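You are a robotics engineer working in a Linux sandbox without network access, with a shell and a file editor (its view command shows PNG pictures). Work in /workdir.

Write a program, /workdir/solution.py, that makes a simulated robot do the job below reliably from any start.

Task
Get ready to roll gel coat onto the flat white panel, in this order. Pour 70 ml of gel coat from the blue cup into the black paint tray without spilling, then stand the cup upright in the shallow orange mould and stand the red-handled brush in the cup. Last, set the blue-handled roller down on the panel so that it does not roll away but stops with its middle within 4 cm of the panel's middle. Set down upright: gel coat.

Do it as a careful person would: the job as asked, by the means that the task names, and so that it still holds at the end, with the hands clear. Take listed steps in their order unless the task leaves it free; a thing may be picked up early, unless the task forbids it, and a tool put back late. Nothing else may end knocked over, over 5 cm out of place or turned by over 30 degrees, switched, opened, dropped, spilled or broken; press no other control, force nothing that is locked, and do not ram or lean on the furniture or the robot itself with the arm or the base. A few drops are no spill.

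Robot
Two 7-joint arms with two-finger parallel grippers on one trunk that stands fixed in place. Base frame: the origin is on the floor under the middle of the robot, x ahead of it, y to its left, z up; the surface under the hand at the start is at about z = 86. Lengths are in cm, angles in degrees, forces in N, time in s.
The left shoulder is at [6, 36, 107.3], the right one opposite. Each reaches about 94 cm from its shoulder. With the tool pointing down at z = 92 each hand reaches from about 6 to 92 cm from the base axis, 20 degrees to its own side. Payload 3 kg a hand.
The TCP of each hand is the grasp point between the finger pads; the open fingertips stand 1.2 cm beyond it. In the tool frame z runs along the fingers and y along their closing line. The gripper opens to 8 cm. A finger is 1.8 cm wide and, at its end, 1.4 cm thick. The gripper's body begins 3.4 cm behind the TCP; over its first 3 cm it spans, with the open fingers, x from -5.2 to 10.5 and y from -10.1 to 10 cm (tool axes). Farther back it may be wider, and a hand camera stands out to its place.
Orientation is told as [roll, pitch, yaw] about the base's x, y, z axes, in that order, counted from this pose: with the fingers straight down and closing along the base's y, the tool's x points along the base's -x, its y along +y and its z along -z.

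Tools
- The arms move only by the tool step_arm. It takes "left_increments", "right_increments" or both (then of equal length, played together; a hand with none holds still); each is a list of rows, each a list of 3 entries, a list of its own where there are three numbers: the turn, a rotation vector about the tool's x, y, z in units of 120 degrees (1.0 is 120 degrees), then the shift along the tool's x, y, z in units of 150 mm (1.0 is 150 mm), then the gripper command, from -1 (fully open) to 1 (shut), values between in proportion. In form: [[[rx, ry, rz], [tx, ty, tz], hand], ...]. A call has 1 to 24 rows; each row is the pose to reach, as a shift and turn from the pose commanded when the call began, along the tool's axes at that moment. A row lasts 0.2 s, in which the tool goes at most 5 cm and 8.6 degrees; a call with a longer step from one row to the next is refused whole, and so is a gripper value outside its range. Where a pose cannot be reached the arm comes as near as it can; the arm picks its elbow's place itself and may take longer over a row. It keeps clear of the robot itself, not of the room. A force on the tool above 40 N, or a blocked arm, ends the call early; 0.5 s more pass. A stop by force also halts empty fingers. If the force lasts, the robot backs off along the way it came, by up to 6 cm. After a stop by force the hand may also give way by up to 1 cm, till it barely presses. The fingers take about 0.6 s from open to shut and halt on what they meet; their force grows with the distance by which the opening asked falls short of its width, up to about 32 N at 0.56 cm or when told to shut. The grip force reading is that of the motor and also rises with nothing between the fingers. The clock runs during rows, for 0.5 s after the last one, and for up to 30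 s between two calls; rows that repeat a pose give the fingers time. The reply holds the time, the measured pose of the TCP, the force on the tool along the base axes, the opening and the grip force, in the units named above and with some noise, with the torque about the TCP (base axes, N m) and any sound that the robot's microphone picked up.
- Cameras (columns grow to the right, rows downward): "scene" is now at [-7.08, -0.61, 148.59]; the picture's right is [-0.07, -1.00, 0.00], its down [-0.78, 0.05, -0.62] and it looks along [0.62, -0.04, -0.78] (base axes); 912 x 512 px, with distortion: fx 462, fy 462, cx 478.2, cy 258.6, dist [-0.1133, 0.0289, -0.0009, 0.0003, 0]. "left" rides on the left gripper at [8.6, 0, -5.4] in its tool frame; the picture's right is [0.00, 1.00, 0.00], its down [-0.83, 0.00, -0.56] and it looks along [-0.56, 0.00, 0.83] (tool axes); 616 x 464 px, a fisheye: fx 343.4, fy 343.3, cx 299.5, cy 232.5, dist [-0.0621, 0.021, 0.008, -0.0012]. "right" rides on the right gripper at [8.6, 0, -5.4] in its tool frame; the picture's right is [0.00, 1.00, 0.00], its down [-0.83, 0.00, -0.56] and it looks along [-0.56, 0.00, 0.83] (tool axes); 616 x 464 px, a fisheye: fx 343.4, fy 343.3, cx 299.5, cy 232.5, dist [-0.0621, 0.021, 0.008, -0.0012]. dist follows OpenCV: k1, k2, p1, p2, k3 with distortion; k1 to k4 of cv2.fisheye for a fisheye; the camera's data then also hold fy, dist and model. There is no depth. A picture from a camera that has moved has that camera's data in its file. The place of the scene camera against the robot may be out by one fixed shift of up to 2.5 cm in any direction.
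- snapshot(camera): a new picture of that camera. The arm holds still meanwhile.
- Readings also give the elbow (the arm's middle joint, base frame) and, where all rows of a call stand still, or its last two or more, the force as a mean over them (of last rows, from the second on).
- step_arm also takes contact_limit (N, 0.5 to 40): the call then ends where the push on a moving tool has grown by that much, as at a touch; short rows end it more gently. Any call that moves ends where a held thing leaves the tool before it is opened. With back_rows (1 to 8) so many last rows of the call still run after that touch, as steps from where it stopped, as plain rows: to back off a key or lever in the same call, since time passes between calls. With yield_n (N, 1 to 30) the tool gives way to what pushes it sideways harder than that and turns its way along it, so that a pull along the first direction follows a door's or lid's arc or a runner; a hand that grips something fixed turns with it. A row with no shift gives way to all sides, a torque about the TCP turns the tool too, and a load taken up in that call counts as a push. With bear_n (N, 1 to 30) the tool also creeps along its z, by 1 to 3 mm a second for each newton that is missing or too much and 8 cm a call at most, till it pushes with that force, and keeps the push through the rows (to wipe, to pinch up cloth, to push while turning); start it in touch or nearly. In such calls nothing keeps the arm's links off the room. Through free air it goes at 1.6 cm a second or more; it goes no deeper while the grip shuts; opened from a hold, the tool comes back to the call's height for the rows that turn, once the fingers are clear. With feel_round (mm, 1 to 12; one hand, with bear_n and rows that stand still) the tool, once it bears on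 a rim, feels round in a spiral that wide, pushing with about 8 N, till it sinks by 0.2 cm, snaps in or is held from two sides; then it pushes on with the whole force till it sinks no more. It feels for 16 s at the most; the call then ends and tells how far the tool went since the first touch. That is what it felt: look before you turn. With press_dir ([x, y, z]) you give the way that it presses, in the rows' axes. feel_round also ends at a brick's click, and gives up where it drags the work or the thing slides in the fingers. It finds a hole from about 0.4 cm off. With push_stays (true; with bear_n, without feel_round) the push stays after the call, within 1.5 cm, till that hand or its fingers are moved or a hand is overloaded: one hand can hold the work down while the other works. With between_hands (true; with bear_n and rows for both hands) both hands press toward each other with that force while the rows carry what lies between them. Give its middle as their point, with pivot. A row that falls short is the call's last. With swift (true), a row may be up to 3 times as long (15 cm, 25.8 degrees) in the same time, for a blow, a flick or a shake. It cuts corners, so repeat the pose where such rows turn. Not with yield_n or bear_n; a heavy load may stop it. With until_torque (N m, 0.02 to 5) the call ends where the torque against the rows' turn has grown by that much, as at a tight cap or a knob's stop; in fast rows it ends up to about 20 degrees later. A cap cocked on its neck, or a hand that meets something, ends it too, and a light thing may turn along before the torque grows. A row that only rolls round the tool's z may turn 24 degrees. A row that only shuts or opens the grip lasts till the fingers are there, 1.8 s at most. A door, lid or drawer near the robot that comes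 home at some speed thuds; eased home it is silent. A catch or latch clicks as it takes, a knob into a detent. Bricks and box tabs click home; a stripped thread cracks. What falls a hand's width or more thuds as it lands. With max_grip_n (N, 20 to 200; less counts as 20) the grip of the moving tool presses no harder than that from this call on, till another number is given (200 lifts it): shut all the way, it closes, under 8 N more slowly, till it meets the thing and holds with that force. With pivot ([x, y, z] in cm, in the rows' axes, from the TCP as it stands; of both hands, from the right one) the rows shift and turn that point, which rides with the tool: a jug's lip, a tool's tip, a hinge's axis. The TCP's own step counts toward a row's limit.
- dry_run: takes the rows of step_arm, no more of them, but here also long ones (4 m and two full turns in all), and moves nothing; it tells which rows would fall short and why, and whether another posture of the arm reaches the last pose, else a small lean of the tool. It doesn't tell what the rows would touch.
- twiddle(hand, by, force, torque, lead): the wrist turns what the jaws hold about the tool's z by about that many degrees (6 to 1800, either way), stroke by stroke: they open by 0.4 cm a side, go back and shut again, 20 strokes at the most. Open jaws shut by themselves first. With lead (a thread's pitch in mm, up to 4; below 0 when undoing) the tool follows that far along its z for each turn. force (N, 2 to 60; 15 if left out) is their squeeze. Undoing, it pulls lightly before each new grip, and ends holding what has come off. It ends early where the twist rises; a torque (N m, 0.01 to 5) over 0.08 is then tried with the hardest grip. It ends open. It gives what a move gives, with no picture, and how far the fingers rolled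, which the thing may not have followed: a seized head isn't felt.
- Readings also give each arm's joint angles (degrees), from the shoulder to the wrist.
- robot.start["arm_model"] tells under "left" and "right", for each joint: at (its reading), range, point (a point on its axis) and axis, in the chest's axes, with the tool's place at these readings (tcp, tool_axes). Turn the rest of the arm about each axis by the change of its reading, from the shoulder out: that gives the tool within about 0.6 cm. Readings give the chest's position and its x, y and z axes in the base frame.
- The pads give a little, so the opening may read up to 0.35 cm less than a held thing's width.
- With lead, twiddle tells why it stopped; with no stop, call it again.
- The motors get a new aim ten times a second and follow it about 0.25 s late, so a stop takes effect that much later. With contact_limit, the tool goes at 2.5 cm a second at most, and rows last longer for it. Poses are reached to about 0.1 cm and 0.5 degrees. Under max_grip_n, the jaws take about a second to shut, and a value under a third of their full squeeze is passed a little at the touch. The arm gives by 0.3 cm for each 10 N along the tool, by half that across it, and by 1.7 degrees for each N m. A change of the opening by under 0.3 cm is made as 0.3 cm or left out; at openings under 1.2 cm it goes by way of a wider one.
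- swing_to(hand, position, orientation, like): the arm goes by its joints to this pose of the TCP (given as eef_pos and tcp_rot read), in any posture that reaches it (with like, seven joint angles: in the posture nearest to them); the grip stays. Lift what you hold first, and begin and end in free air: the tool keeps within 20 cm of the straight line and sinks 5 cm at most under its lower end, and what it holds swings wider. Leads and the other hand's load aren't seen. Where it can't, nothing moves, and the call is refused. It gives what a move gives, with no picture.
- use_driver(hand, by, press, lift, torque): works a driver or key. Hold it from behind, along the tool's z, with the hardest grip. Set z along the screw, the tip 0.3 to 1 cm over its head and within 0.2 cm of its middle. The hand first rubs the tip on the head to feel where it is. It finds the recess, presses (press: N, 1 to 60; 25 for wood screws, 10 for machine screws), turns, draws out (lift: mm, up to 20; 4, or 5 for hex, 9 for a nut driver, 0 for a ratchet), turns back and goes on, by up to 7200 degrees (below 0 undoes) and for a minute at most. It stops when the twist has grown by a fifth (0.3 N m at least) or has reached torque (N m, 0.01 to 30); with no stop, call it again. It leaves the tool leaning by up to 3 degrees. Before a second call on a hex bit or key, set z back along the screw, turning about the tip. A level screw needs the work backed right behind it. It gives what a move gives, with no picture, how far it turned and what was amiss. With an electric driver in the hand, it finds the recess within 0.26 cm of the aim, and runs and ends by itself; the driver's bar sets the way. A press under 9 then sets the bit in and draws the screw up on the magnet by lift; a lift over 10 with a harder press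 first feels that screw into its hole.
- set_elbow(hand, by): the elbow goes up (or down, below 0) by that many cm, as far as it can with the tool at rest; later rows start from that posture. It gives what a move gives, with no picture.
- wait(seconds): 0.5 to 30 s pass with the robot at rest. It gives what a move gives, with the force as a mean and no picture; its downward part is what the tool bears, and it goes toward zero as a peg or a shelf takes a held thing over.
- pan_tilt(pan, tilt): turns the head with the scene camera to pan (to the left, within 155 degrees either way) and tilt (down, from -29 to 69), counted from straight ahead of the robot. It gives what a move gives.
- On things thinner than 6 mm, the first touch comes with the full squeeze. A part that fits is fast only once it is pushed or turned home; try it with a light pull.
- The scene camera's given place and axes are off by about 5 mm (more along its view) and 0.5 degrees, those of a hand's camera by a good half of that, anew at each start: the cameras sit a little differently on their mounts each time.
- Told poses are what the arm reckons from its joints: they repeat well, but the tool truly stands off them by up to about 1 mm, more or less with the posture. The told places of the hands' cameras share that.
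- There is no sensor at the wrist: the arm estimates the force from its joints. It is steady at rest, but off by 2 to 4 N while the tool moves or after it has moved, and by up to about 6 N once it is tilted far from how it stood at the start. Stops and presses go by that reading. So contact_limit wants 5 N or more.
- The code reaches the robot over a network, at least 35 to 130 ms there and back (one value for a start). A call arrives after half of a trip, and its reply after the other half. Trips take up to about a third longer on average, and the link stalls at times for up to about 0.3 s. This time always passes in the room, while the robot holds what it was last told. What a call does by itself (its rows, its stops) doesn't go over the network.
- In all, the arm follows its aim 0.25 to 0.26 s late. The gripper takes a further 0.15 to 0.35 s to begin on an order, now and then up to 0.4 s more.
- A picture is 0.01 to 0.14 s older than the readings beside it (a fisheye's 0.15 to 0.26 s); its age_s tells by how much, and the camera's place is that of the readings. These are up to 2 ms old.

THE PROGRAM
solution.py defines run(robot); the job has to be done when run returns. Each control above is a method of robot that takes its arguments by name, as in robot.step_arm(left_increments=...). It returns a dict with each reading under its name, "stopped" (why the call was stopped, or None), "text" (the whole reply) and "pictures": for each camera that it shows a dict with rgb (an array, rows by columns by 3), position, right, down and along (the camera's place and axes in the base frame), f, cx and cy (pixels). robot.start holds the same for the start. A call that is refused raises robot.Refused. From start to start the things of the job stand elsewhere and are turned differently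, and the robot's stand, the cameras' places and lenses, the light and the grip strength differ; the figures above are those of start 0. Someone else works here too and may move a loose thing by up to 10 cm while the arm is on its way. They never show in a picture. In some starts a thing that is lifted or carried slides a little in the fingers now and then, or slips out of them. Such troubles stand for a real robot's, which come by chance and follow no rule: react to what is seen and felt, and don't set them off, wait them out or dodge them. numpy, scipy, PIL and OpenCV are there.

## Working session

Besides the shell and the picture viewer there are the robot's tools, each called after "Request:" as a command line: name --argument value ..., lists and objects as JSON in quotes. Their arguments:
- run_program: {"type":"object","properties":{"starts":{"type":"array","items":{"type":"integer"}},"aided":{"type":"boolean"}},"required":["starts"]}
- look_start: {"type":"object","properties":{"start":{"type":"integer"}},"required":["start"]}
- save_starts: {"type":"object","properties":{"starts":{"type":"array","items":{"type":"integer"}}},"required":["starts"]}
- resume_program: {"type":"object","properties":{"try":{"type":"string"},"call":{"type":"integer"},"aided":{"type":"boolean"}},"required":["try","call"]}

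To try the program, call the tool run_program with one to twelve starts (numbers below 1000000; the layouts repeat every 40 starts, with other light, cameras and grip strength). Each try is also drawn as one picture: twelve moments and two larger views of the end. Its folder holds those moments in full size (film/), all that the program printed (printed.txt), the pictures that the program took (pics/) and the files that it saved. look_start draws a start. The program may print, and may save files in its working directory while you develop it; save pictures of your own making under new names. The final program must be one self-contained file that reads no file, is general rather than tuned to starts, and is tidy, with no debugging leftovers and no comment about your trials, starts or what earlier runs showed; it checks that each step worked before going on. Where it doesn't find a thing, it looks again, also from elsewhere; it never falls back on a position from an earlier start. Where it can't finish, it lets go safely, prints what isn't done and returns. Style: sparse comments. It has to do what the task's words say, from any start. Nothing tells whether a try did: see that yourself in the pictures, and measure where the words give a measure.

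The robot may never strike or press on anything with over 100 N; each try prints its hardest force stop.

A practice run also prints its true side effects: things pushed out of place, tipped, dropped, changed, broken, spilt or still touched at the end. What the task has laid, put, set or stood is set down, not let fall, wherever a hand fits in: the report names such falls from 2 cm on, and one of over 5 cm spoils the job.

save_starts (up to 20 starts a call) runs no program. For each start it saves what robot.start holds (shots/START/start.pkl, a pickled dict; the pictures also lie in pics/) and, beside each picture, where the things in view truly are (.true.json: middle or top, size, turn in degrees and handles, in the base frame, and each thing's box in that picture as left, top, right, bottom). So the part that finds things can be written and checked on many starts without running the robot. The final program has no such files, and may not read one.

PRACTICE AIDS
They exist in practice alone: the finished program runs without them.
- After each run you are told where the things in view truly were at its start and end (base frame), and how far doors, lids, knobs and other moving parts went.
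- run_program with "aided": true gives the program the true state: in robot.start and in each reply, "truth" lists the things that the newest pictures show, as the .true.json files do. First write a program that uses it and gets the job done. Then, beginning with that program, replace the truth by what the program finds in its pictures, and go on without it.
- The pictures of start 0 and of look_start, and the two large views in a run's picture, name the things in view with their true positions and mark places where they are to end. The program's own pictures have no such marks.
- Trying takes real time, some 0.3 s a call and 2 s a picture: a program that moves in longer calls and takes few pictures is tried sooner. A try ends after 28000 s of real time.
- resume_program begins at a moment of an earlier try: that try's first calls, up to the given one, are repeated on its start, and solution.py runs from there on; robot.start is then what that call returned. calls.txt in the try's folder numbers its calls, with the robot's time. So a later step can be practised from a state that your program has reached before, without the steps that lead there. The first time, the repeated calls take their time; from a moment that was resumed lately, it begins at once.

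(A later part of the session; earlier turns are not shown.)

View /workdir/dev/a.png

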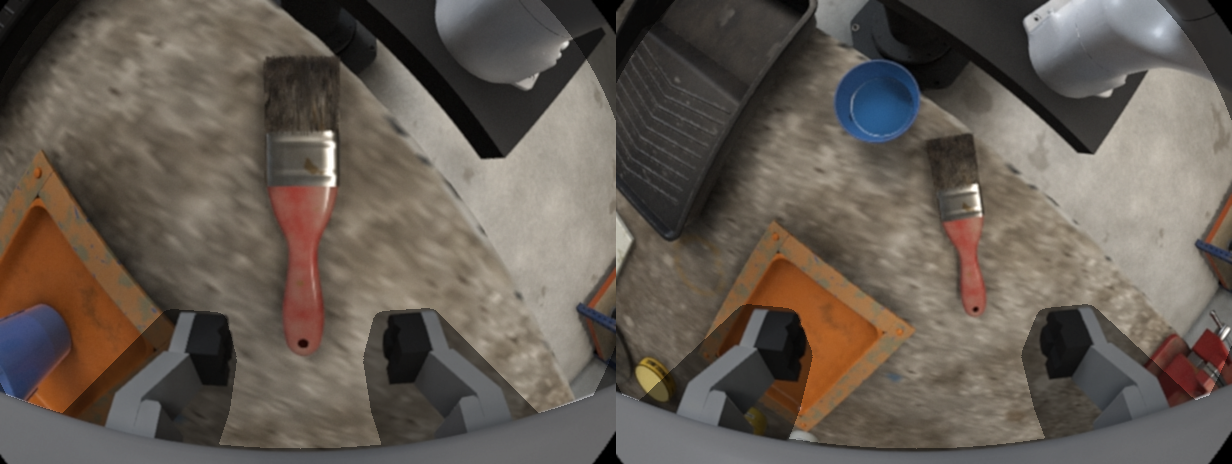

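```bash
cd /workdir; ls; ls parts dev runs; wc -l parts/* dev/*.py; cat parts/p0_geo.py parts/p1_chain.py parts/p2_arm.py
```

```text
dev
parts
pics
runs
shots
solution.py
start0
dev:
a.png
aided.py
base.py
calib.py
cam.py
cupgeo.py
cupgeo2.py
cups.png
data.py
e0.pkl
e1.py
e2.py
e3.py
e4.py
e5.py
kin.py
level.py
level2.py
mounts.pkl
s0.png
s1.png
s2.png
s3.png
sheet.py
show.py
show2.py
t_cal.py
t_col.py
t_ik.py
t_ortho.py
t_plan.py
t_track.py
truth.py

parts:
p0_geo.py
p1_chain.py
p2_arm.py
p3_cam.py

runs:
002_start0
003_start0
004_start0
005_start0
006_start0
007_start0
008_start0
009_start0
009_start3
009_start9
010_start2
011_start0
011_start1
011_start14
011_start18
011_start4
011_start6
   52 parts/p0_geo.py
   50 parts/p1_chain.py
  141 parts/p2_arm.py
  132 parts/p3_cam.py
  184 dev/aided.py
   52 dev/base.py
   48 dev/calib.py
   46 dev/cam.py
    9 dev/cupgeo.py
   45 dev/cupgeo2.py
   26 dev/data.py
   26 dev/e1.py
   42 dev/e2.py
   42 dev/e3.py
   24 dev/e4.py
   43 dev/e5.py
   17 dev/kin.py
   77 dev/level.py
   91 dev/level2.py
   12 dev/sheet.py
    9 dev/show.py
    8 dev/show2.py
   15 dev/t_cal.py
   15 dev/t_col.py
   21 dev/t_ik.py
   15 dev/t_ortho.py
   21 dev/t_plan.py
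   37 dev/t_track.py
    8 dev/truth.py
 1308 total
"""Pour gel coat, stand the cup in the mould and the brush in the cup, lay the roller on the panel."""
import copy
import itertools

import cv2
import numpy as np
from scipy.ndimage import gaussian_filter1d
from scipy.spatial.transform import Rotation as Rot

UP = np.array([0.0, 0.0, 1.0])
BENCH = 86.0


class Trouble(Exception):
    pass


def unit(v):
    return v / np.linalg.norm(v, axis=-1, keepdims=True)


def wrap(deg, period=360.0):
    return (deg + period / 2) % period - period / 2


def heading(deg):
    a = np.radians(deg)
    return np.stack([np.cos(a), np.sin(a), 0 * a], -1)


def bearing(v):
    return np.degrees(np.arctan2(v[..., 1], v[..., 0]))


def turn(axis, deg):
    return Rot.from_rotvec(deg * unit(np.asarray(axis, float)), degrees=True).as_matrix()


FLIP = np.diag([1.0, -1.0, -1.0])


def tool(az, lean, roll=0.0):
    """Tool axes with the camera's side toward az and the fingers leaning that way by lean."""
    return Rot.from_euler('ZYX', [az, -lean, roll], degrees=True).as_matrix() @ FLIP


def tool_angles(R):
    return Rot.from_matrix(R @ FLIP).as_euler('ZYX', degrees=True) * [1, -1, 1]


def between(Ra, Rb):
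    return np.degrees(Rot.from_matrix(Ra.T @ Rb).magnitude())


class Chain:
    """Kinematics of one arm, for many postures at once."""

    def __init__(self, start, side):
        model = start['arm_model'][side]
        chest, origin = np.array(start['chest axes'], float).T, np.array(start['chest position'], float)
        self.q0 = np.array(model['at'], float)
        self.lo, self.hi = np.array(model['range'], float).T
        self.points = np.array(model['point']) @ chest.T + origin
        self.axes = unit(np.array(model['axis']) @ chest.T)
        self.tcp = chest @ model['tcp'] + origin
        self.tool = chest @ np.array(model['tool_axes']).T
        self.shoulder = self.points[0]
        self.sense = -np.sign(self.axes[6] @ self.tool[:, 2])

    def forward(self, q):
        R, t = np.tile(np.eye(3), (len(q), 1, 1)), np.zeros((len(q), 3))
        points, axes = np.zeros((2, len(q), 7, 3))
        for i in range(7):
            points[:, i], axes[:, i] = R @ self.points[i] + t, R @ self.axes[i]
            R = R @ Rot.from_rotvec(np.outer(q[:, i] - self.q0[i], self.axes[i]), degrees=True).as_matrix()
            t = points[:, i] - R @ self.points[i]
        return R @ self.tcp + t, R @ self.tool, points, axes

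    def seed(self, p, R):
        rho = bearing(p - self.shoulder)
        az = np.array([tool_angles(r)[0] for r in R])
        q = np.tile([0.0, 25, 0, 100, 0, 50, 0], (len(p), 1))
        q[:, 0] = rho * self.axes[0, 2]
        q[:, 6] = wrap(self.sense * (az - rho - 180) + 45) - 45
        return q

    def solve(self, q, p, R, rounds):
        """Postures near q that reach the poses, elbow up and off the limits; also how far they miss."""
        for k in range(rounds + 1):
            tcp, axes_now, points, axes = self.forward(q)
            error = np.c_[(p - tcp) / 40, Rot.from_matrix(R @ axes_now.transpose(0, 2, 1)).as_rotvec()]
            if k == rounds:
                return q, 40 * np.linalg.norm(error, axis=1)
            J = np.concatenate([np.cross(axes, tcp[:, None] - points) / 40, axes], 2).transpose(0, 2, 1)
            inverse = J.transpose(0, 2, 1) @ np.linalg.inv(J @ J.transpose(0, 2, 1) + 1e-3 * np.eye(6))
            ease = np.clip(self.lo + 25 - q, 0, None) - np.clip(q - self.hi + 25, 0, None) - 0.15 * q * [0, 0, 1, 0, 0, 0, 0]
            ease *= k < rounds - 2
            step = ease + (inverse @ (np.degrees(error) - (J @ ease[..., None])[..., 0])[..., None])[..., 0]
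            q = np.clip(q + step / np.maximum(1, abs(step).max(1, keepdims=True) / 20), self.lo, self.hi)

    def margin(self, q):
        return np.minimum(q - self.lo, self.hi - q).min(1)


def grid(*ranges):
    return np.array(list(itertools.product(*ranges)), float)


# Points on the gripper's body, its camera and the wrist, in the tool frame.
BODY = np.r_[grid((-3.2, 0, 3.2), (-9.4, -7, -4.5, 0, 4.5, 7, 9.4), (-3.4,)),
             grid((-3.2, 3.2), (-10.1, 0, 10.1), (-4.2, -7, -10)),
             grid((-5.3,), (-2, 2), (-4.5,)), grid((7, 10.5), (-2.5, 2.5), (-4.3, -8)),
             grid((-4.5, 4.5), (-4.5, 4.5), (-12, -16))]


def finger_points(opening):
    half = opening / 2
    return np.r_[grid((-0.9, 0.9), (-half - 1.4, half + 1.4), (1.2,)), grid((-1, 1), (-half - 2.4, half + 2.4), (-1.5,))]


def gap(points, boxes):
    """Distance from points to the nearest box (x, y, yaw, half length, half width, top) on the bench."""
    least = np.full(points.shape[:-1], 99.0)
    for x, y, yaw, length, width, top in boxes:
        d = (points - [x, y, 0]) @ turn(UP, yaw)
        out = np.stack([abs(d[..., 0]) - length, abs(d[..., 1]) - width, d[..., 2] - top], -1)
        least = np.minimum(least, np.linalg.norm(np.maximum(out, 0), axis=-1) + np.minimum(out.max(-1), 0))
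    return least


def line(a, b, step=4.0, spin=7.0):
    """Poses from a (left out) to b, at most step cm and spin degrees apart."""
    rotation = Rot.from_matrix(a[1].T @ b[1]).as_rotvec()
    n = int(np.ceil(max(1, np.linalg.norm(b[0] - a[0]) / step, between(a[1], b[1]) / spin)))
    return [(a[0] + (b[0] - a[0]) * s, a[1] @ Rot.from_rotvec(rotation * s).as_matrix()) for s in np.arange(1, n + 1) / n]


class Arm:
    def __init__(self, cell, side):
        self.cell, self.robot, self.side = cell, cell.robot, side
        self.chain = Chain(self.robot.start, side)
        self.jaws = -1.0
        self.mount = None

    def reading(self, key):
        return np.array(self.cell.state[f'{self.side}_{key}'], float)

    @property
    def p(self):
        return self.reading('eef_pos')

    @property
    def R(self):
        return Rot.from_euler('xyz', self.reading('tcp_rot'), degrees=True).as_matrix() @ np.diag([-1.0, 1.0, -1.0])

    @property
    def width(self):
        return float(self.reading('gripper_width'))

    def rows(self, poses):
        p, R = self.p, self.R
        return {f'{self.side}_increments': [[(Rot.from_matrix(R.T @ Rk).as_rotvec(degrees=True) / 120).tolist(),
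                                             (R.T @ (pk - p) / 15).tolist(), self.jaws] for pk, Rk in poses]}

    def play(self, poses, **options):
        """Runs through the poses; False if the arm was stopped or fell short."""
        for i in range(0, len(poses), 22):
            part = poses[i:i + 22]
            try:
                self.cell.state = self.robot.step_arm(**self.rows(part), **options)
            except self.robot.Refused as why:
                LOG('refused', why)
                return False
            LOG(self.side, len(part), self.cell.state['clock'], self.p.round(1), tool_angles(self.R).round(1), self.reading('joint angles'), self.reading('contact_force'), self.width, self.cell.state['stopped'], 'miss', (self.p - part[-1][0]).round(2), between(self.R, part[-1][1]).round(1))
            if self.cell.state['stopped'] or np.linalg.norm(self.p - part[-1][0]) > 0.8 or between(self.R, part[-1][1]) > 2.5:
                LOG('   !! SHORT' if not self.cell.state['stopped'] else '   stop')
                return False
        return True

    def move(self, p, R=None, step=4.0, spin=7.0, **options):
        return self.play(line((self.p, self.R), (p, self.R if R is None else R), step, spin), **options)

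    def set_jaws(self, opening, **options):
        self.jaws = 1 - opening / 4
        self.play([(self.p, self.R)] * 6, **options)

    def reaches(self, poses):
        reply = self.robot.dry_run(**self.rows(poses))
        LOG('dry', reply['text'])
        return not any('fall short' in key for key in reply)

    def polar(self, p, R, last_joint):
        """Bearing, distance and height from the shoulder, then the tool's angles from that bearing."""
        d = p - self.chain.shoulder
        az, lean, roll = tool_angles(R)
        near = 180 + self.chain.sense * last_joint
        return np.array([bearing(d), np.hypot(d[0], d[1]), p[2], near + wrap(az - bearing(d) - near), lean, roll])

    def from_polar(self, x):
        return self.chain.shoulder * [1, 1, 0] + x[1] * heading(x[0]) + x[2] * UP, tool(x[0] + x[3], x[4], x[5])

    def above(self, x, height, easy):
        """The polar pose x raised to the height, and drawn toward the easy distance as far as the joints ask."""
        options = np.tile(x, (9, 1))
        options[:, 1], options[:, 2] = np.linspace(x[1], easy, 9), max(x[2], height)
        if options[0, 2] > x[2]:
            fine = self.rate([[self.from_polar(o)] for o in options], []) < 3.5
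            return options[fine.argmax() if fine.any() else 0]
        return options[0]

    def travel(self, p, R, height=110.0, step=4.0, spin=7.0):
        """Up to the height, round at an easy distance, out and down to the pose."""
        q = self.chain.solve(self.chain.seed(p[None], R[None]), p[None], R[None], 25)[0][0]
        a, b = self.polar(self.p, self.R, self.reading('joint angles')[6]), self.polar(p, R, q[6])
        easy = np.clip((a[1] + b[1]) / 2, 50, 58)
        up, down = self.above(a, height, easy), self.above(b, height, easy)
        stations = [a, up, down, b]
        if abs(a - b)[3:].max() > 30:
            stations[2:2] = [np.r_[up[0], easy, up[2:]], np.r_[down[0], easy, down[2:]]]
        poses = []
        for s, t in zip(stations, stations[1:]):
            d = t - s
            length = np.linalg.norm([np.radians(d[0]) * max(s[1], t[1]), d[1], d[2]])
            n = int(np.ceil(max(length / step, (abs(d[0] + d[3]) + np.hypot(d[4], d[5])) / spin) - 1e-3))
            poses += [self.from_polar(s + d * k / n) for k in range(1, n + 1)]
        return self.play(poses)

    def rate(self, paths, boxes, opening=8.0):
        """A cost for each path: low with room at the joints and round the hand, infinite if it won't do."""
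        P = np.array([[pose[0] for pose in path] for path in paths])
        A = np.array([[pose[1] for pose in path] for path in paths])
        q = self.chain.seed(P[:, 0], A[:, 0])
        miss, margin, room = np.zeros(len(P)), np.full(len(P), 99.0), np.full(len(P), 99.0)
        for k in range(P.shape[1]):
            q, off = self.chain.solve(q, P[:, k], A[:, k], 10 if k else 25)
            miss, margin = np.maximum(miss, off), np.minimum(margin, self.chain.margin(q))
            body, tips = (P[:, k, None] + points @ A[:, k].transpose(0, 2, 1) for points in (BODY, finger_points(opening)))
            joints = self.chain.forward(q)[2][:, 3:5]
            room = np.min([room, gap(np.concatenate([body, tips], 1), boxes).min(1), body[..., 2].min(1) - BENCH,
                           gap(joints, boxes).min(1) - 7, joints[..., 2].min(1) - BENCH - 9], 0)
        cost = 30 / (margin + 1) + 2 / np.maximum(room, 0.01)
        self.info = np.c_[miss, margin, room]
        return np.where((miss < 0.15) & (margin > 2) & (room > 0.3), cost, np.inf)
```

```bash
cd /workdir; cat parts/p3_cam.py dev/aided.py dev/data.py
```

```text
def blur(image, sigma):
    return cv2.GaussianBlur(image, (0, 0), sigma)


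def ramp(x, zero, one):
    return np.clip((x - zero) / (one - zero), 0, 1)


class Picture:
    def __init__(self, data):
        self.rgb = np.asarray(data['rgb'], np.float32)
        self.p = np.array(data['position'], float)
        u, _, vt = np.linalg.svd(np.array([data['right'], data['down'], data['along']], float).T)
        self.R = u @ vt
        self.f = np.array([data['f'], data.get('fy', data['f'])], float)
        self.c = np.array([data['cx'], data['cy']], float)
        self.k = np.array(data['dist'], float)
        self.fisheye = data['model'] == 'fisheye'
        self.clear = np.ones(self.rgb.shape[:2], np.float32)
        if self.fisheye:
            v, u = np.indices(self.clear.shape)
            self.clear[(v > 448 - 0.00062 * (u - 300) ** 2) | (np.hypot(u - self.c[0], v - self.c[1]) > 335)] = 0
        logs = np.log(blur(self.rgb, 0.6) + 5)
        chroma = logs[..., [0, 2]] - logs[..., 1:2]
        a, b = np.moveaxis(chroma - np.median(chroma[(abs(chroma) < 0.3).all(-1) & (self.clear > 0)], axis=0), -1, 0)
        self.maps = {'light': logs.mean(-1), 'blue': ramp(b - a, 0.15, 0.6), 'red': ramp(a + np.minimum(b, 0) * 1.2, 0.04, 0.22),
                     'brown': ramp(np.minimum(-b, 2 * a), 0.1, 0.25), 'orange': ramp(np.minimum(-b, 1.6 * a), 0.35, 0.6)}

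    def remounted(self, mount):
        other = copy.copy(self)
        other.p, other.R = self.p + self.R @ mount[:3], self.R @ Rot.from_rotvec(mount[3:], degrees=True).as_matrix()
        return other

    def project(self, points):
        q, k = (points - self.p) @ self.R, self.k
        if self.fisheye:
            r = np.hypot(q[..., 0], q[..., 1]) + 1e-9
            t = np.minimum(np.arctan2(r, q[..., 2]), 1.5)
            uv = q[..., :2] * (t * np.polyval(np.r_[k[::-1], 1], t * t) / r)[..., None]
        else:
            x, y = np.moveaxis(np.clip(q[..., :2] / np.maximum(q[..., 2:], 1e-3), -1.6, 1.6), -1, 0)
            r2 = x * x + y * y
            g = 1 + r2 * (k[0] + r2 * (k[1] + r2 * k[4]))
            uv = np.stack([x * g + 2 * k[2] * x * y + k[3] * (r2 + 2 * x * x),
                           y * g + 2 * k[3] * x * y + k[2] * (r2 + 2 * y * y)], -1)
        return uv * self.f + self.c

    def on_plane(self, uv, z):
        K = np.array([[self.f[0], 0, self.c[0]], [0, self.f[1], self.c[1]], [0, 0, 1]])
        undistort = cv2.fisheye.undistortPoints if self.fisheye else cv2.undistortPoints
        n = undistort(np.asarray(uv, float).reshape(-1, 1, 2), K, self.k).reshape(-1, 2)
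        d = np.c_[n, np.ones(len(n))] @ self.R.T
        return self.p + d * ((z - self.p[2]) / d[:, 2:])

    def hide(self, points, margin=6):
        """Leaves out of account the part of the picture that these points span."""
        hull = cv2.convexHull(self.project(points).round().astype(np.int32))
        cv2.fillConvexPoly(self.clear, hull, 0)
        cv2.polylines(self.clear, [hull], True, 0, 2 * margin)

    def plan(self, name, centre, half, res, yaw=0.0):
        """A map as seen from above on the level plane through centre, and where that plane is in view."""
        u, v = np.meshgrid(*(np.arange(-round(h / res), round(h / res) + 1) * res for h in np.broadcast_to(half, 2)))
        uv = self.project(centre + u[..., None] * heading(yaw) + v[..., None] * heading(yaw + 90)).astype(np.float32)
        seen = (cv2.remap(self.clear, uv, None, cv2.INTER_NEAREST) > 0).astype(np.float32)
        source = self.maps['light' if name in ('dark', 'fine') else name]
        pixels = res * self.f[0] / np.linalg.norm(centre - self.p)
        image = cv2.remap(blur(source, 0.4 * pixels) if pixels > 1.5 else source, uv, None, cv2.INTER_LINEAR) * seen

        def detail(size):
            return (image - blur(image, size / res) / (blur(seen, size / res) + 1e-4)) * seen

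        if name == 'light':
            image = np.clip(detail(3.0) / 0.2, -1, 1) / 2
        elif name == 'dark':
            image = np.clip(detail(3.0) / -0.3, -1, 1) / 2
        elif name == 'fine':
            image = detail(0.6)
        return image, seen


def robust_fit(residual, x, scale, rounds=6):
    """Gauss-Newton with Cauchy weights; residual(x) gives the measured misfits and the priors' misfits."""
    for _ in range(rounds):
        misfit, prior = residual(x)
        r = np.r_[misfit, prior]
        J = np.stack([(np.concatenate(residual(x + 1e-4 * d)) - r) / 1e-4 for d in np.eye(len(x))], 1)
        w = np.r_[1 / (1 + (misfit / scale) ** 2), np.ones(len(prior))]
        x = x - np.linalg.solve(J.T @ (J * w[:, None]) + 1e-9 * np.eye(len(x)), J.T @ (w * r))
    return x


def bench_matches(a, b, centre, half=30.0, res=0.1, size=16, reach=18):
    """Pixels of two pictures that show the same grain of the bench top."""
    (A, seen_a), (B, seen_b) = (picture.plan('fine', centre, half, res) for picture in (a, b))
    A, B, m = blur(A, 1.2), blur(B, 1.2), size + reach
    seen = cv2.erode(seen_a * seen_b, np.ones((2 * size + 9,) * 2, np.uint8))
    pairs = []
    for i, j in itertools.product(range(m, len(A) - m, 15), repeat=2):
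        if seen[i, j]:
            s = cv2.matchTemplate(B[i - m:i + m + 1, j - m:j + m + 1], A[i - size:i + size + 1, j - size:j + size + 1],
                                  cv2.TM_CCOEFF_NORMED)
            v, u = np.unravel_index(s.argmax(), s.shape)
            if s[v, u] > 0.75 and 0 < min(u, v) and max(u, v) < 2 * reach:
                top = s[v - 1:v + 2, u - 1:u + 2]
                slope = np.array([top[1, 2] - top[1, 0], top[2, 1] - top[0, 1]]) / 2
                cross = (top[0, 0] + top[2, 2] - top[0, 2] - top[2, 0]) / 4
                bend = np.array([[top[1] @ [1, -2, 1], cross], [cross, top[:, 1] @ [1, -2, 1]]])
                if np.linalg.eigvalsh(bend).max() < -0.015:
                    pairs.append([[j, i], np.array([j + u, i + v]) - reach - np.linalg.solve(bend, slope)])
    spots = centre + np.pad(np.reshape(pairs, (-1, 2, 2)) * res - half, ((0, 0), (0, 0), (0, 1)))
    return a.project(spots[:, 0]), b.project(spots[:, 1])


def camera_mount(pictures, centre):
    """The shift and turn of a hand's camera that make the bench top agree in its pictures, or None."""
    links = [(a, b, *bench_matches(a, b, centre)) for a, b in itertools.combinations(pictures, 2)]
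    links = [link for link in links if len(link[2]) > 8]

    def residual(mount):
        return np.concatenate([(a.remounted(mount).on_plane(u, BENCH) - b.remounted(mount).on_plane(v, BENCH))[:, :2].ravel()
                               for a, b, u, v in links]), 0.2 * mount

    if len(links) < 2:
        return None
    mount = np.zeros(6)
    for scale in (0.5, 0.15, 0.04):
        mount = robust_fit(residual, mount, scale)
    LOG('mount', mount.round(2), [len(l[2]) for l in links], np.median(abs(residual(mount)[0])).round(3))
    return mount if (abs(residual(mount)[0]) < 0.08).sum() > 80 and abs(mount).max() < 1.5 else None

import pickle
QUIET = False
import builtins
def LOG(*a):
    with open('log.txt', 'a') as f: builtins.print(*a, file=f)
def print(*a):
    LOG('##', *a)
np.set_printoptions(suppress=True, linewidth=220)
NAMES={'gel coat cup':'cup','paint tray':'tray','hatch mould':'mould','laminating brush':'brush','resin roller':'roller','fibreglass panel':'panel'}
SIZES={'cup': (3.7,3.7,10), 'tray': (17,14,6.5), 'mould': (13.8,10.8,2.6), 'brush': (11,2.6,1.7), 'roller': (13,5.8,2.5), 'panel': (7.5,10,1.2)}
LENS = np.array([8.6, 0, -5.4]); SIGHT = unit(np.array([-0.46, 0, 0.89]))

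class Cell:
    def __init__(self, robot):
        self.robot, self.state = robot, robot.start
        self.left, self.right = Arm(self, 'left'), Arm(self, 'right')
        self.things = {}; self.n = 0
        self.take(robot.start['truth'])
    def take(self, truth):
        for t in truth:
            if t['name'] in NAMES:
                n = NAMES[t['name']]; new = np.array([*t['centre'][:2], t['foot_top_z'][0], t['yaw']])
                if n in self.things and np.linalg.norm(new[:2] - self.things[n][:2]) > 0.5 and min(self.left.jaws, self.right.jaws) < 1 and max(self.left.jaws, self.right.jaws) < 1: print('   MOVED', n, self.things[n], new, t['tilt'], self.state['clock'])
                self.things[n] = new
    def snap(self, cam, tag):
        r = self.robot.snapshot(camera=cam); r['state'] = {k: v for k, v in self.state.items() if k not in ('pictures', 'arm_model')}
        pickle.dump(r, open(f'{self.n:02d}_{tag}.pkl', 'wb')); self.n += 1
        self.take(r['truth']); LOG('snap', tag)
    def boxes(self, *skip):
        return [(t[0], t[1], t[3], *SIZES[n][:2], t[2] + SIZES[n][2]) for n, t in self.things.items() if n not in skip]
    def park(self, arm):
        arm.travel(np.array([32, np.sign(arm.chain.shoulder[1]) * 68, 126.0]), tool(180 + np.sign(arm.chain.shoulder[1]) * 30, 0))
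    def view(self, arm, target, distance, tag, delta=180, lean=27):
        rho = bearing(target - arm.chain.shoulder)
        options = grid(np.arange(-10, 290, 15), (-20, -5, 10, 20, 27, 35))
        poses = [(target - R @ (distance * SIGHT + LENS), R) for R in (tool(rho + d, l) for d, l in options)]
        cost = arm.rate([[pose] for pose in poses], self.boxes()) + abs(options - [delta, lean]) @ [0.01, 0.08]
        ok = arm.travel(*poses[cost.argmin()], height=108)
        self.snap(arm.side, tag)
        return ok

def cup_frame(az):
    return -1.4 * UP - 0.17 * heading(az), tool(az, 35)

def cup_job(cell):
    arm = cell.left
    c = cell.things['cup'][:3] + 3 * UP
    side = np.cross(UP, unit((c - arm.chain.shoulder) * [1, 1, 0]))
    cell.view(arm, c + 9 * side, 36, 'cal0', 230, 20)
    cell.view(arm, c - 5 * side, 34, 'cal1', 160, 0)
    cell.view(arm, c + 3 * side, 25, 'cal2', 70, 30)
    cell.view(arm, cell.things['mould'][:3] + 2 * UP, 34, 'mould', 120)
    cell.view(arm, cell.things['tray'][:3] + 6 * UP, 36, 'tray', 120)
    for attempt in range(4):
        rim = cell.things['cup'][:3] + 10 * UP
        deltas = np.arange(-10, 290, 10.0); azs = bearing(rim - arm.chain.shoulder) + deltas
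        paths = [[(rim + cup_frame(a)[0] + d, cup_frame(a)[1]) for d in (-5 * heading(a) + 4 * UP, -5 * heading(a), 0 * UP, 10 * UP)] for a in azs]
        k = (arm.rate(paths, cell.boxes('cup')) + 0.01 * abs(deltas - 90)).argmin(); path = paths[k]; az = azs[k]
        print('cup grasp', deltas[k], arm.info[k].round(1))
        arm.travel(*path[0], height=108); cell.snap('left', 'cup_pre')
        if np.linalg.norm(cell.things['cup'][:2] - rim[:2]) < 0.3: break
    arm.reaches(path[1:])
    arm.move(*path[1], step=2); arm.move(*path[2], step=1); cell.snap('left', 'cup_at')
    arm.set_jaws(0, max_grip_n=30); cell.snap('left', 'cup_grip')
    rim_t, axis_t = arm.R.T @ (rim - arm.p), arm.R.T @ UP
    arm.move(*path[3], step=1.2); cell.snap('left', 'cup_lift')
    lip_t = rim_t + 3.6 * np.cross(axis_t, [0, -1, 0]) * np.sign(np.cross(axis_t, [0, -1, 0])[0])
    def pour_pose(spot, az, tilt):
        R = tool(az, 35 - tilt)
        return np.r_[spot[:2], max(94.3 + 10 * np.cos(np.radians(tilt)), 97.5)] - R @ lip_t, R
    for attempt in range(4):
        tray = cell.things['tray'].copy(); well = tray[:3] - 9.7 * heading(tray[3])
        options = grid((-6, -3, 0, 3, 6), np.arange(-10, 290, 15))
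        spots = well + options[:, :1] * heading(tray[3] + 90); azs = bearing(spots - arm.chain.shoulder) + options[:, 1]
        paths = [[pour_pose(s, a, t) for t in (0, 30, 60, 88)] for s, a in zip(spots, azs)]
        foot = gap((spots - 9 * heading(azs)) * [1, 1, 0], [(*tray[[0, 1, 3]], 14, 11, 99)])
        k = (arm.rate(paths, cell.boxes('cup')) + 0.005 * abs(options[:, 1] - 90) + 0.15 * abs(options[:, 0]) + 0.3 * np.maximum(foot, 0)).argmin()
        print('pour', options[k], arm.info[k].round(1), foot[k].round(1))
        spot, az = spots[k], azs[k]
        arm.travel(*paths[k][0], height=104.6, step=2.0, spin=5); cell.snap('left', 'over_tray'); cell.snap('scene', 's_over_tray')
        if np.linalg.norm(cell.things['tray'][:2] - tray[:2]) < 0.5: break
    arm.reaches(paths[k][1:])
    for top in (66, 71):
        arm.play([pour_pose(spot, az, t) for t in np.r_[np.arange(4, 48, 4), np.linspace(48, top, 12)]])
        cell.state = cell.robot.wait(seconds=8); cell.snap('left', f'pour{top}')
        arm.play([pour_pose(spot, az, t) for t in np.linspace(top, 0, 20)[1:]])
        cell.state = cell.robot.wait(seconds=1.5); cell.snap('left', f'after{top}')
    for attempt in range(4):
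        mould = cell.things['mould'].copy(); rim = np.r_[mould[:2], 96.6]
        deltas = np.arange(-10, 290, 10.0); azs = bearing(rim - arm.chain.shoulder) + deltas
        paths = [[(rim + cup_frame(a)[0] + d, cup_frame(a)[1]) for d in (-9 * heading(a) + 14 * UP, 4 * UP, 0 * UP, -5 * heading(a), -5 * heading(a) + 8 * UP)] for a in azs]
        k = (arm.rate(paths, cell.boxes('cup')) + 0.01 * abs(deltas - 90)).argmin(); path = paths[k]
        print('stand', deltas[k], arm.info[k].round(1))
        arm.travel(*path[0], height=104.6, step=2.0, spin=5); cell.snap('left', 'mould_pre')
        arm.move(*path[1], step=1.5); cell.snap('left', 'mould_over')
        if np.linalg.norm(cell.things['mould'][:2] - mould[:2]) < 0.5: break
    arm.move(path[2][0] + 0.8 * UP, step=1); arm.move(path[2][0] - 0.5 * UP, step=0.1, contact_limit=5)
    print('cup down', (arm.p - path[2][0]).round(2), cell.state['stopped']); cell.snap('left', 'cup_down')
    arm.set_jaws(8); arm.move(*path[3], step=1); arm.move(*path[4], step=2); cell.snap('left', 'cup_left')

def flat_grasp(thing, along, across, side, lean, roll, opening):
    R = tool(thing[3] + side, lean, roll)
    p = thing[:3] + along * heading(thing[3]) + across * heading(thing[3] + 90)
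    return p + (0.15 - (finger_points(opening) @ R.T)[:, 2].min()) * UP, R

def pick_flat(cell, arm, name, path, opening):
    arm.move(path[1][0] + 3 * UP, path[1][1], step=2); cell.snap(arm.side, name + '_near')
    arm.move(*path[1], step=0.5, contact_limit=10)
    arm.set_jaws(0, max_grip_n=200); cell.snap(arm.side, name + '_grip')
    print(name, 'width', arm.width, arm.reading('contact_force'))
    ok = arm.move(arm.p + 6 * UP, step=1.0); cell.snap(arm.side, name + '_lift')
    print(name, 'lifted', ok, cell.state['stopped'], arm.width, [(t['centre'], t['tilt'], t['yaw']) for t in cell.state['truth'] if NAMES.get(t['name']) == name])

def brush_job(cell):
    cell.view(cell.left, cell.things['cup'][:3] + 8 * UP, 28, 'cup_in_mould', 120); cell.snap('scene', 's_cup')
    cell.view(cell.left, cell.things['brush'][:3] + UP, 30, 'brush')
    last = cell.left
    for attempt in range(4):
        brush, cup = cell.things['brush'].copy(), cell.things['cup']; best = (np.inf,)
        for arm in (cell.left, cell.right):
            for lean in (20, 25, 30):
                p, R = flat_grasp(brush, -3.8, 0, 0, lean, 0, 5)
                pick = [(p + 14 * UP, R), (p, R)]
                tip_t = R.T @ (brush[:3] + 0.85 * UP + 11.2 * heading(brush[3]) - p)
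                deltas = np.arange(60, 290, 15.0); azs = bearing(cup[:3] - arm.chain.shoulder) + deltas
                paths = [[(cup[:3] + h * UP - Rk @ tip_t, Rk) for h in (13, 0.5)] for Rk in (tool(a, lean - 90) for a in azs)]
                c0 = arm.rate([pick], cell.boxes('brush'), 5)[0]; i0 = arm.info[0]
                cost = c0 + arm.rate(paths, cell.boxes('brush', 'cup'), 3) + (arm is not cell.left) * 2 + abs(lean - 25) * 0.1
                k = cost.argmin()
                if cost[k] < best[0]: best = cost[k], arm, pick, paths[k], (lean, deltas[k], i0.round(1), arm.info[k].round(1))
        print('brush plan', best[0], best[1].side, best[4])
        _, arm, pick, put, info = best
        if arm is not last: cell.park(last)
        last = arm
        arm.set_jaws(5)
        arm.travel(*pick[0], height=108); cell.snap(arm.side, 'brush_pre')
        if np.linalg.norm(cell.things['brush'][:2] - brush[:2]) < 0.3: break
    arm.reaches(pick[1:])
    pick_flat(cell, arm, 'brush', pick, 5)
    arm.travel(*put[0], height=put[0][0][2], step=3, spin=6); cell.snap(arm.side, 'brush_over'); cell.snap('scene', 's_brush_over')
    print('brush over', [(t['centre'], t['tilt'], t['yaw']) for t in cell.state['truth'] if NAMES.get(t['name']) in ('brush', 'cup')])
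    arm.move(put[0][0] - 7 * UP, step=0.5, contact_limit=6); cell.snap(arm.side, 'brush_in')
    arm.move(put[1][0] - 1.0 * UP, step=0.25, contact_limit=6)
    print('brush down', (arm.p - put[1][0]).round(2), cell.state['stopped']); cell.snap(arm.side, 'brush_down')
    arm.set_jaws(8); cell.snap(arm.side, 'brush_open')
    back = -unit(arm.R[:, 2] * [1, 1, 0])
    arm.move(arm.p + 7 * back + 2 * UP, step=1); cell.snap(arm.side, 'brush_left'); arm.move(arm.p + 18 * UP)
    cell.snap('scene', 's_brush'); cell.park(arm)

def roller_job(cell):
    arm = cell.right
    c = cell.things['roller'][:3] + UP
    side = np.cross(UP, unit((c - arm.chain.shoulder) * [1, 1, 0]))
    cell.view(arm, c + 9 * side, 36, 'rcal0', 230, 20)
    cell.view(arm, c - 5 * side, 34, 'rcal1', 160, 0)
    cell.view(arm, c + 3 * side, 27, 'rcal2', 70, 30)
    cell.view(arm, cell.things['panel'][:3] + UP, 30, 'panel')
    for attempt in range(4):
        roller, panel = cell.things['roller'].copy(), cell.things['panel']
        grasps = grid((-3.2, -6), (0, 180), (0, 15, 30), (0, -10, 10))
        picks = [[(p + 16 * UP, R), (p, R)] for p, R in (flat_grasp(roller, a, -0.45, s, l, r, 4.5) for a, s, l, r in grasps)]
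        c0 = arm.rate(picks, cell.boxes('roller'), 4.5) + abs(grasps - [-3.2, 0, 15, 0]) @ [0.5, 0.003, 0.03, 0.15]; i0 = arm.info
        lays = [np.r_[panel[:2] - 2.0 * heading(y)[:2], 87.2, y] for y in panel[3] + 90 + np.array([35, -35, 145, -145])]
        puts = [[(p + 9 * UP, R), (p, R)] for a, s, l, r in grasps for p, R in (flat_grasp(t, a, -0.45, s, l, r, 4.5) for t in lays)]
        cost = np.repeat(c0, len(lays)) + arm.rate(puts, cell.boxes('roller', 'panel'), 4.5)
        k = cost.argmin(); pick, put = picks[k // len(lays)], puts[k]
        print('roller plan', cost[k], grasps[k // len(lays)], lays[k % len(lays)].round(1), i0[k // len(lays)].round(1), arm.info[k].round(1))
        arm.set_jaws(4.5)
        arm.travel(*pick[0], height=108); cell.snap(arm.side, 'roller_pre')
        if np.linalg.norm(cell.things['roller'][:2] - roller[:2]) < 0.3: break
    arm.reaches(pick[1:])
    pick_flat(cell, arm, 'roller', pick, 4.5)
    arm.travel(*put[0], height=106, step=3, spin=5); cell.snap(arm.side, 'roller_over'); cell.snap('scene', 's_roller_over')
    print('roller over', [(t['centre'], t['tilt'], t['yaw']) for t in cell.state['truth'] if NAMES.get(t['name']) in ('roller', 'panel')])
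    arm.move(put[1][0] + 1 * UP, step=0.5, contact_limit=6); arm.move(put[1][0] - 0.3 * UP, step=0.1, contact_limit=6)
    print('roller down', (arm.p - put[1][0]).round(2), cell.state['stopped'])
    arm.set_jaws(4.5); arm.move(arm.p + 9 * UP, step=1.5); cell.snap(arm.side, 'roller_left')
    cell.view(arm, cell.things['panel'][:3] + UP, 30, 'panel_end'); cell.park(arm); cell.snap('scene', 's_end')

def run(robot):
    cell = Cell(robot)
    cell.park(cell.right); cell.park(cell.left); cell.snap('scene', 's_parked')
    cup_job(cell); brush_job(cell); roller_job(cell)
import glob,pickle,json,re,os
exec(''.join(open(f'/workdir/parts/{n}.py').read() for n in ('p0_geo','p1_chain','p2_arm','p3_cam')))
np.set_printoptions(suppress=True,linewidth=200,precision=2)
def LOG(*a): pass
NAMES={'gel coat cup':'cup','paint tray':'tray','hatch mould':'mould','laminating brush':'brush','resin roller':'roller','fibreglass panel':'panel'}
def tr(lst): return {NAMES[t['name']]:t for t in lst if t['name'] in NAMES}
def loadp(f):
    r=pickle.load(open(f,'rb')); k,d=list(r['pictures'].items())[0]
    p=Picture(d); p.truth=tr(r.get('truth',[])); p.state=r.get('state'); p.side=k; p.file=f; return p
def get(D,tag,k=-1):
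    fs=sorted(f for f in glob.glob(f'{D}/*{tag}.pkl') if re.fullmatch(r'(\d+_)?'+tag+'.pkl',os.path.basename(f)))
    return loadp(fs[k]) if fs else None
def shot(s,cam='scene'):
    r=pickle.load(open(f'/workdir/shots/{s}/start.pkl','rb')); p=Picture(r['pictures'][cam])
    p.truth=tr(json.load(open(f'/workdir/shots/{s}/pics/000_{cam}.true.json'))['things']); p.side=cam; p.file=f'shot{s}'; p.state=r; return p
def tcp(p):
    s=p.state; return np.array(s[p.side+'_eef_pos']),Rot.from_euler('xyz',s[p.side+'_tcp_rot'],degrees=True).as_matrix()@np.diag([-1.,1,-1])
RUNS=sorted(glob.glob('/workdir/runs/01[01]_start*'))
def mask(p):
    if p.side!='scene' and p.state:
        P,R=tcp(p); w=p.state[p.side+'_gripper_width']/2
        for s in (-1,1): p.hide(P+(grid((-1,1),(w,w+1.5),(1.2,-0.8)).tolist()+grid((-1.3,1.3),(w+0.5,w+3.6),(-3.4,)).tolist())*np.array([1,s,1])@R.T,10)
    return p
_get=get
def get(D,tag,k=-1):
    p=_get(D,tag,k); return p and mask(p)
```

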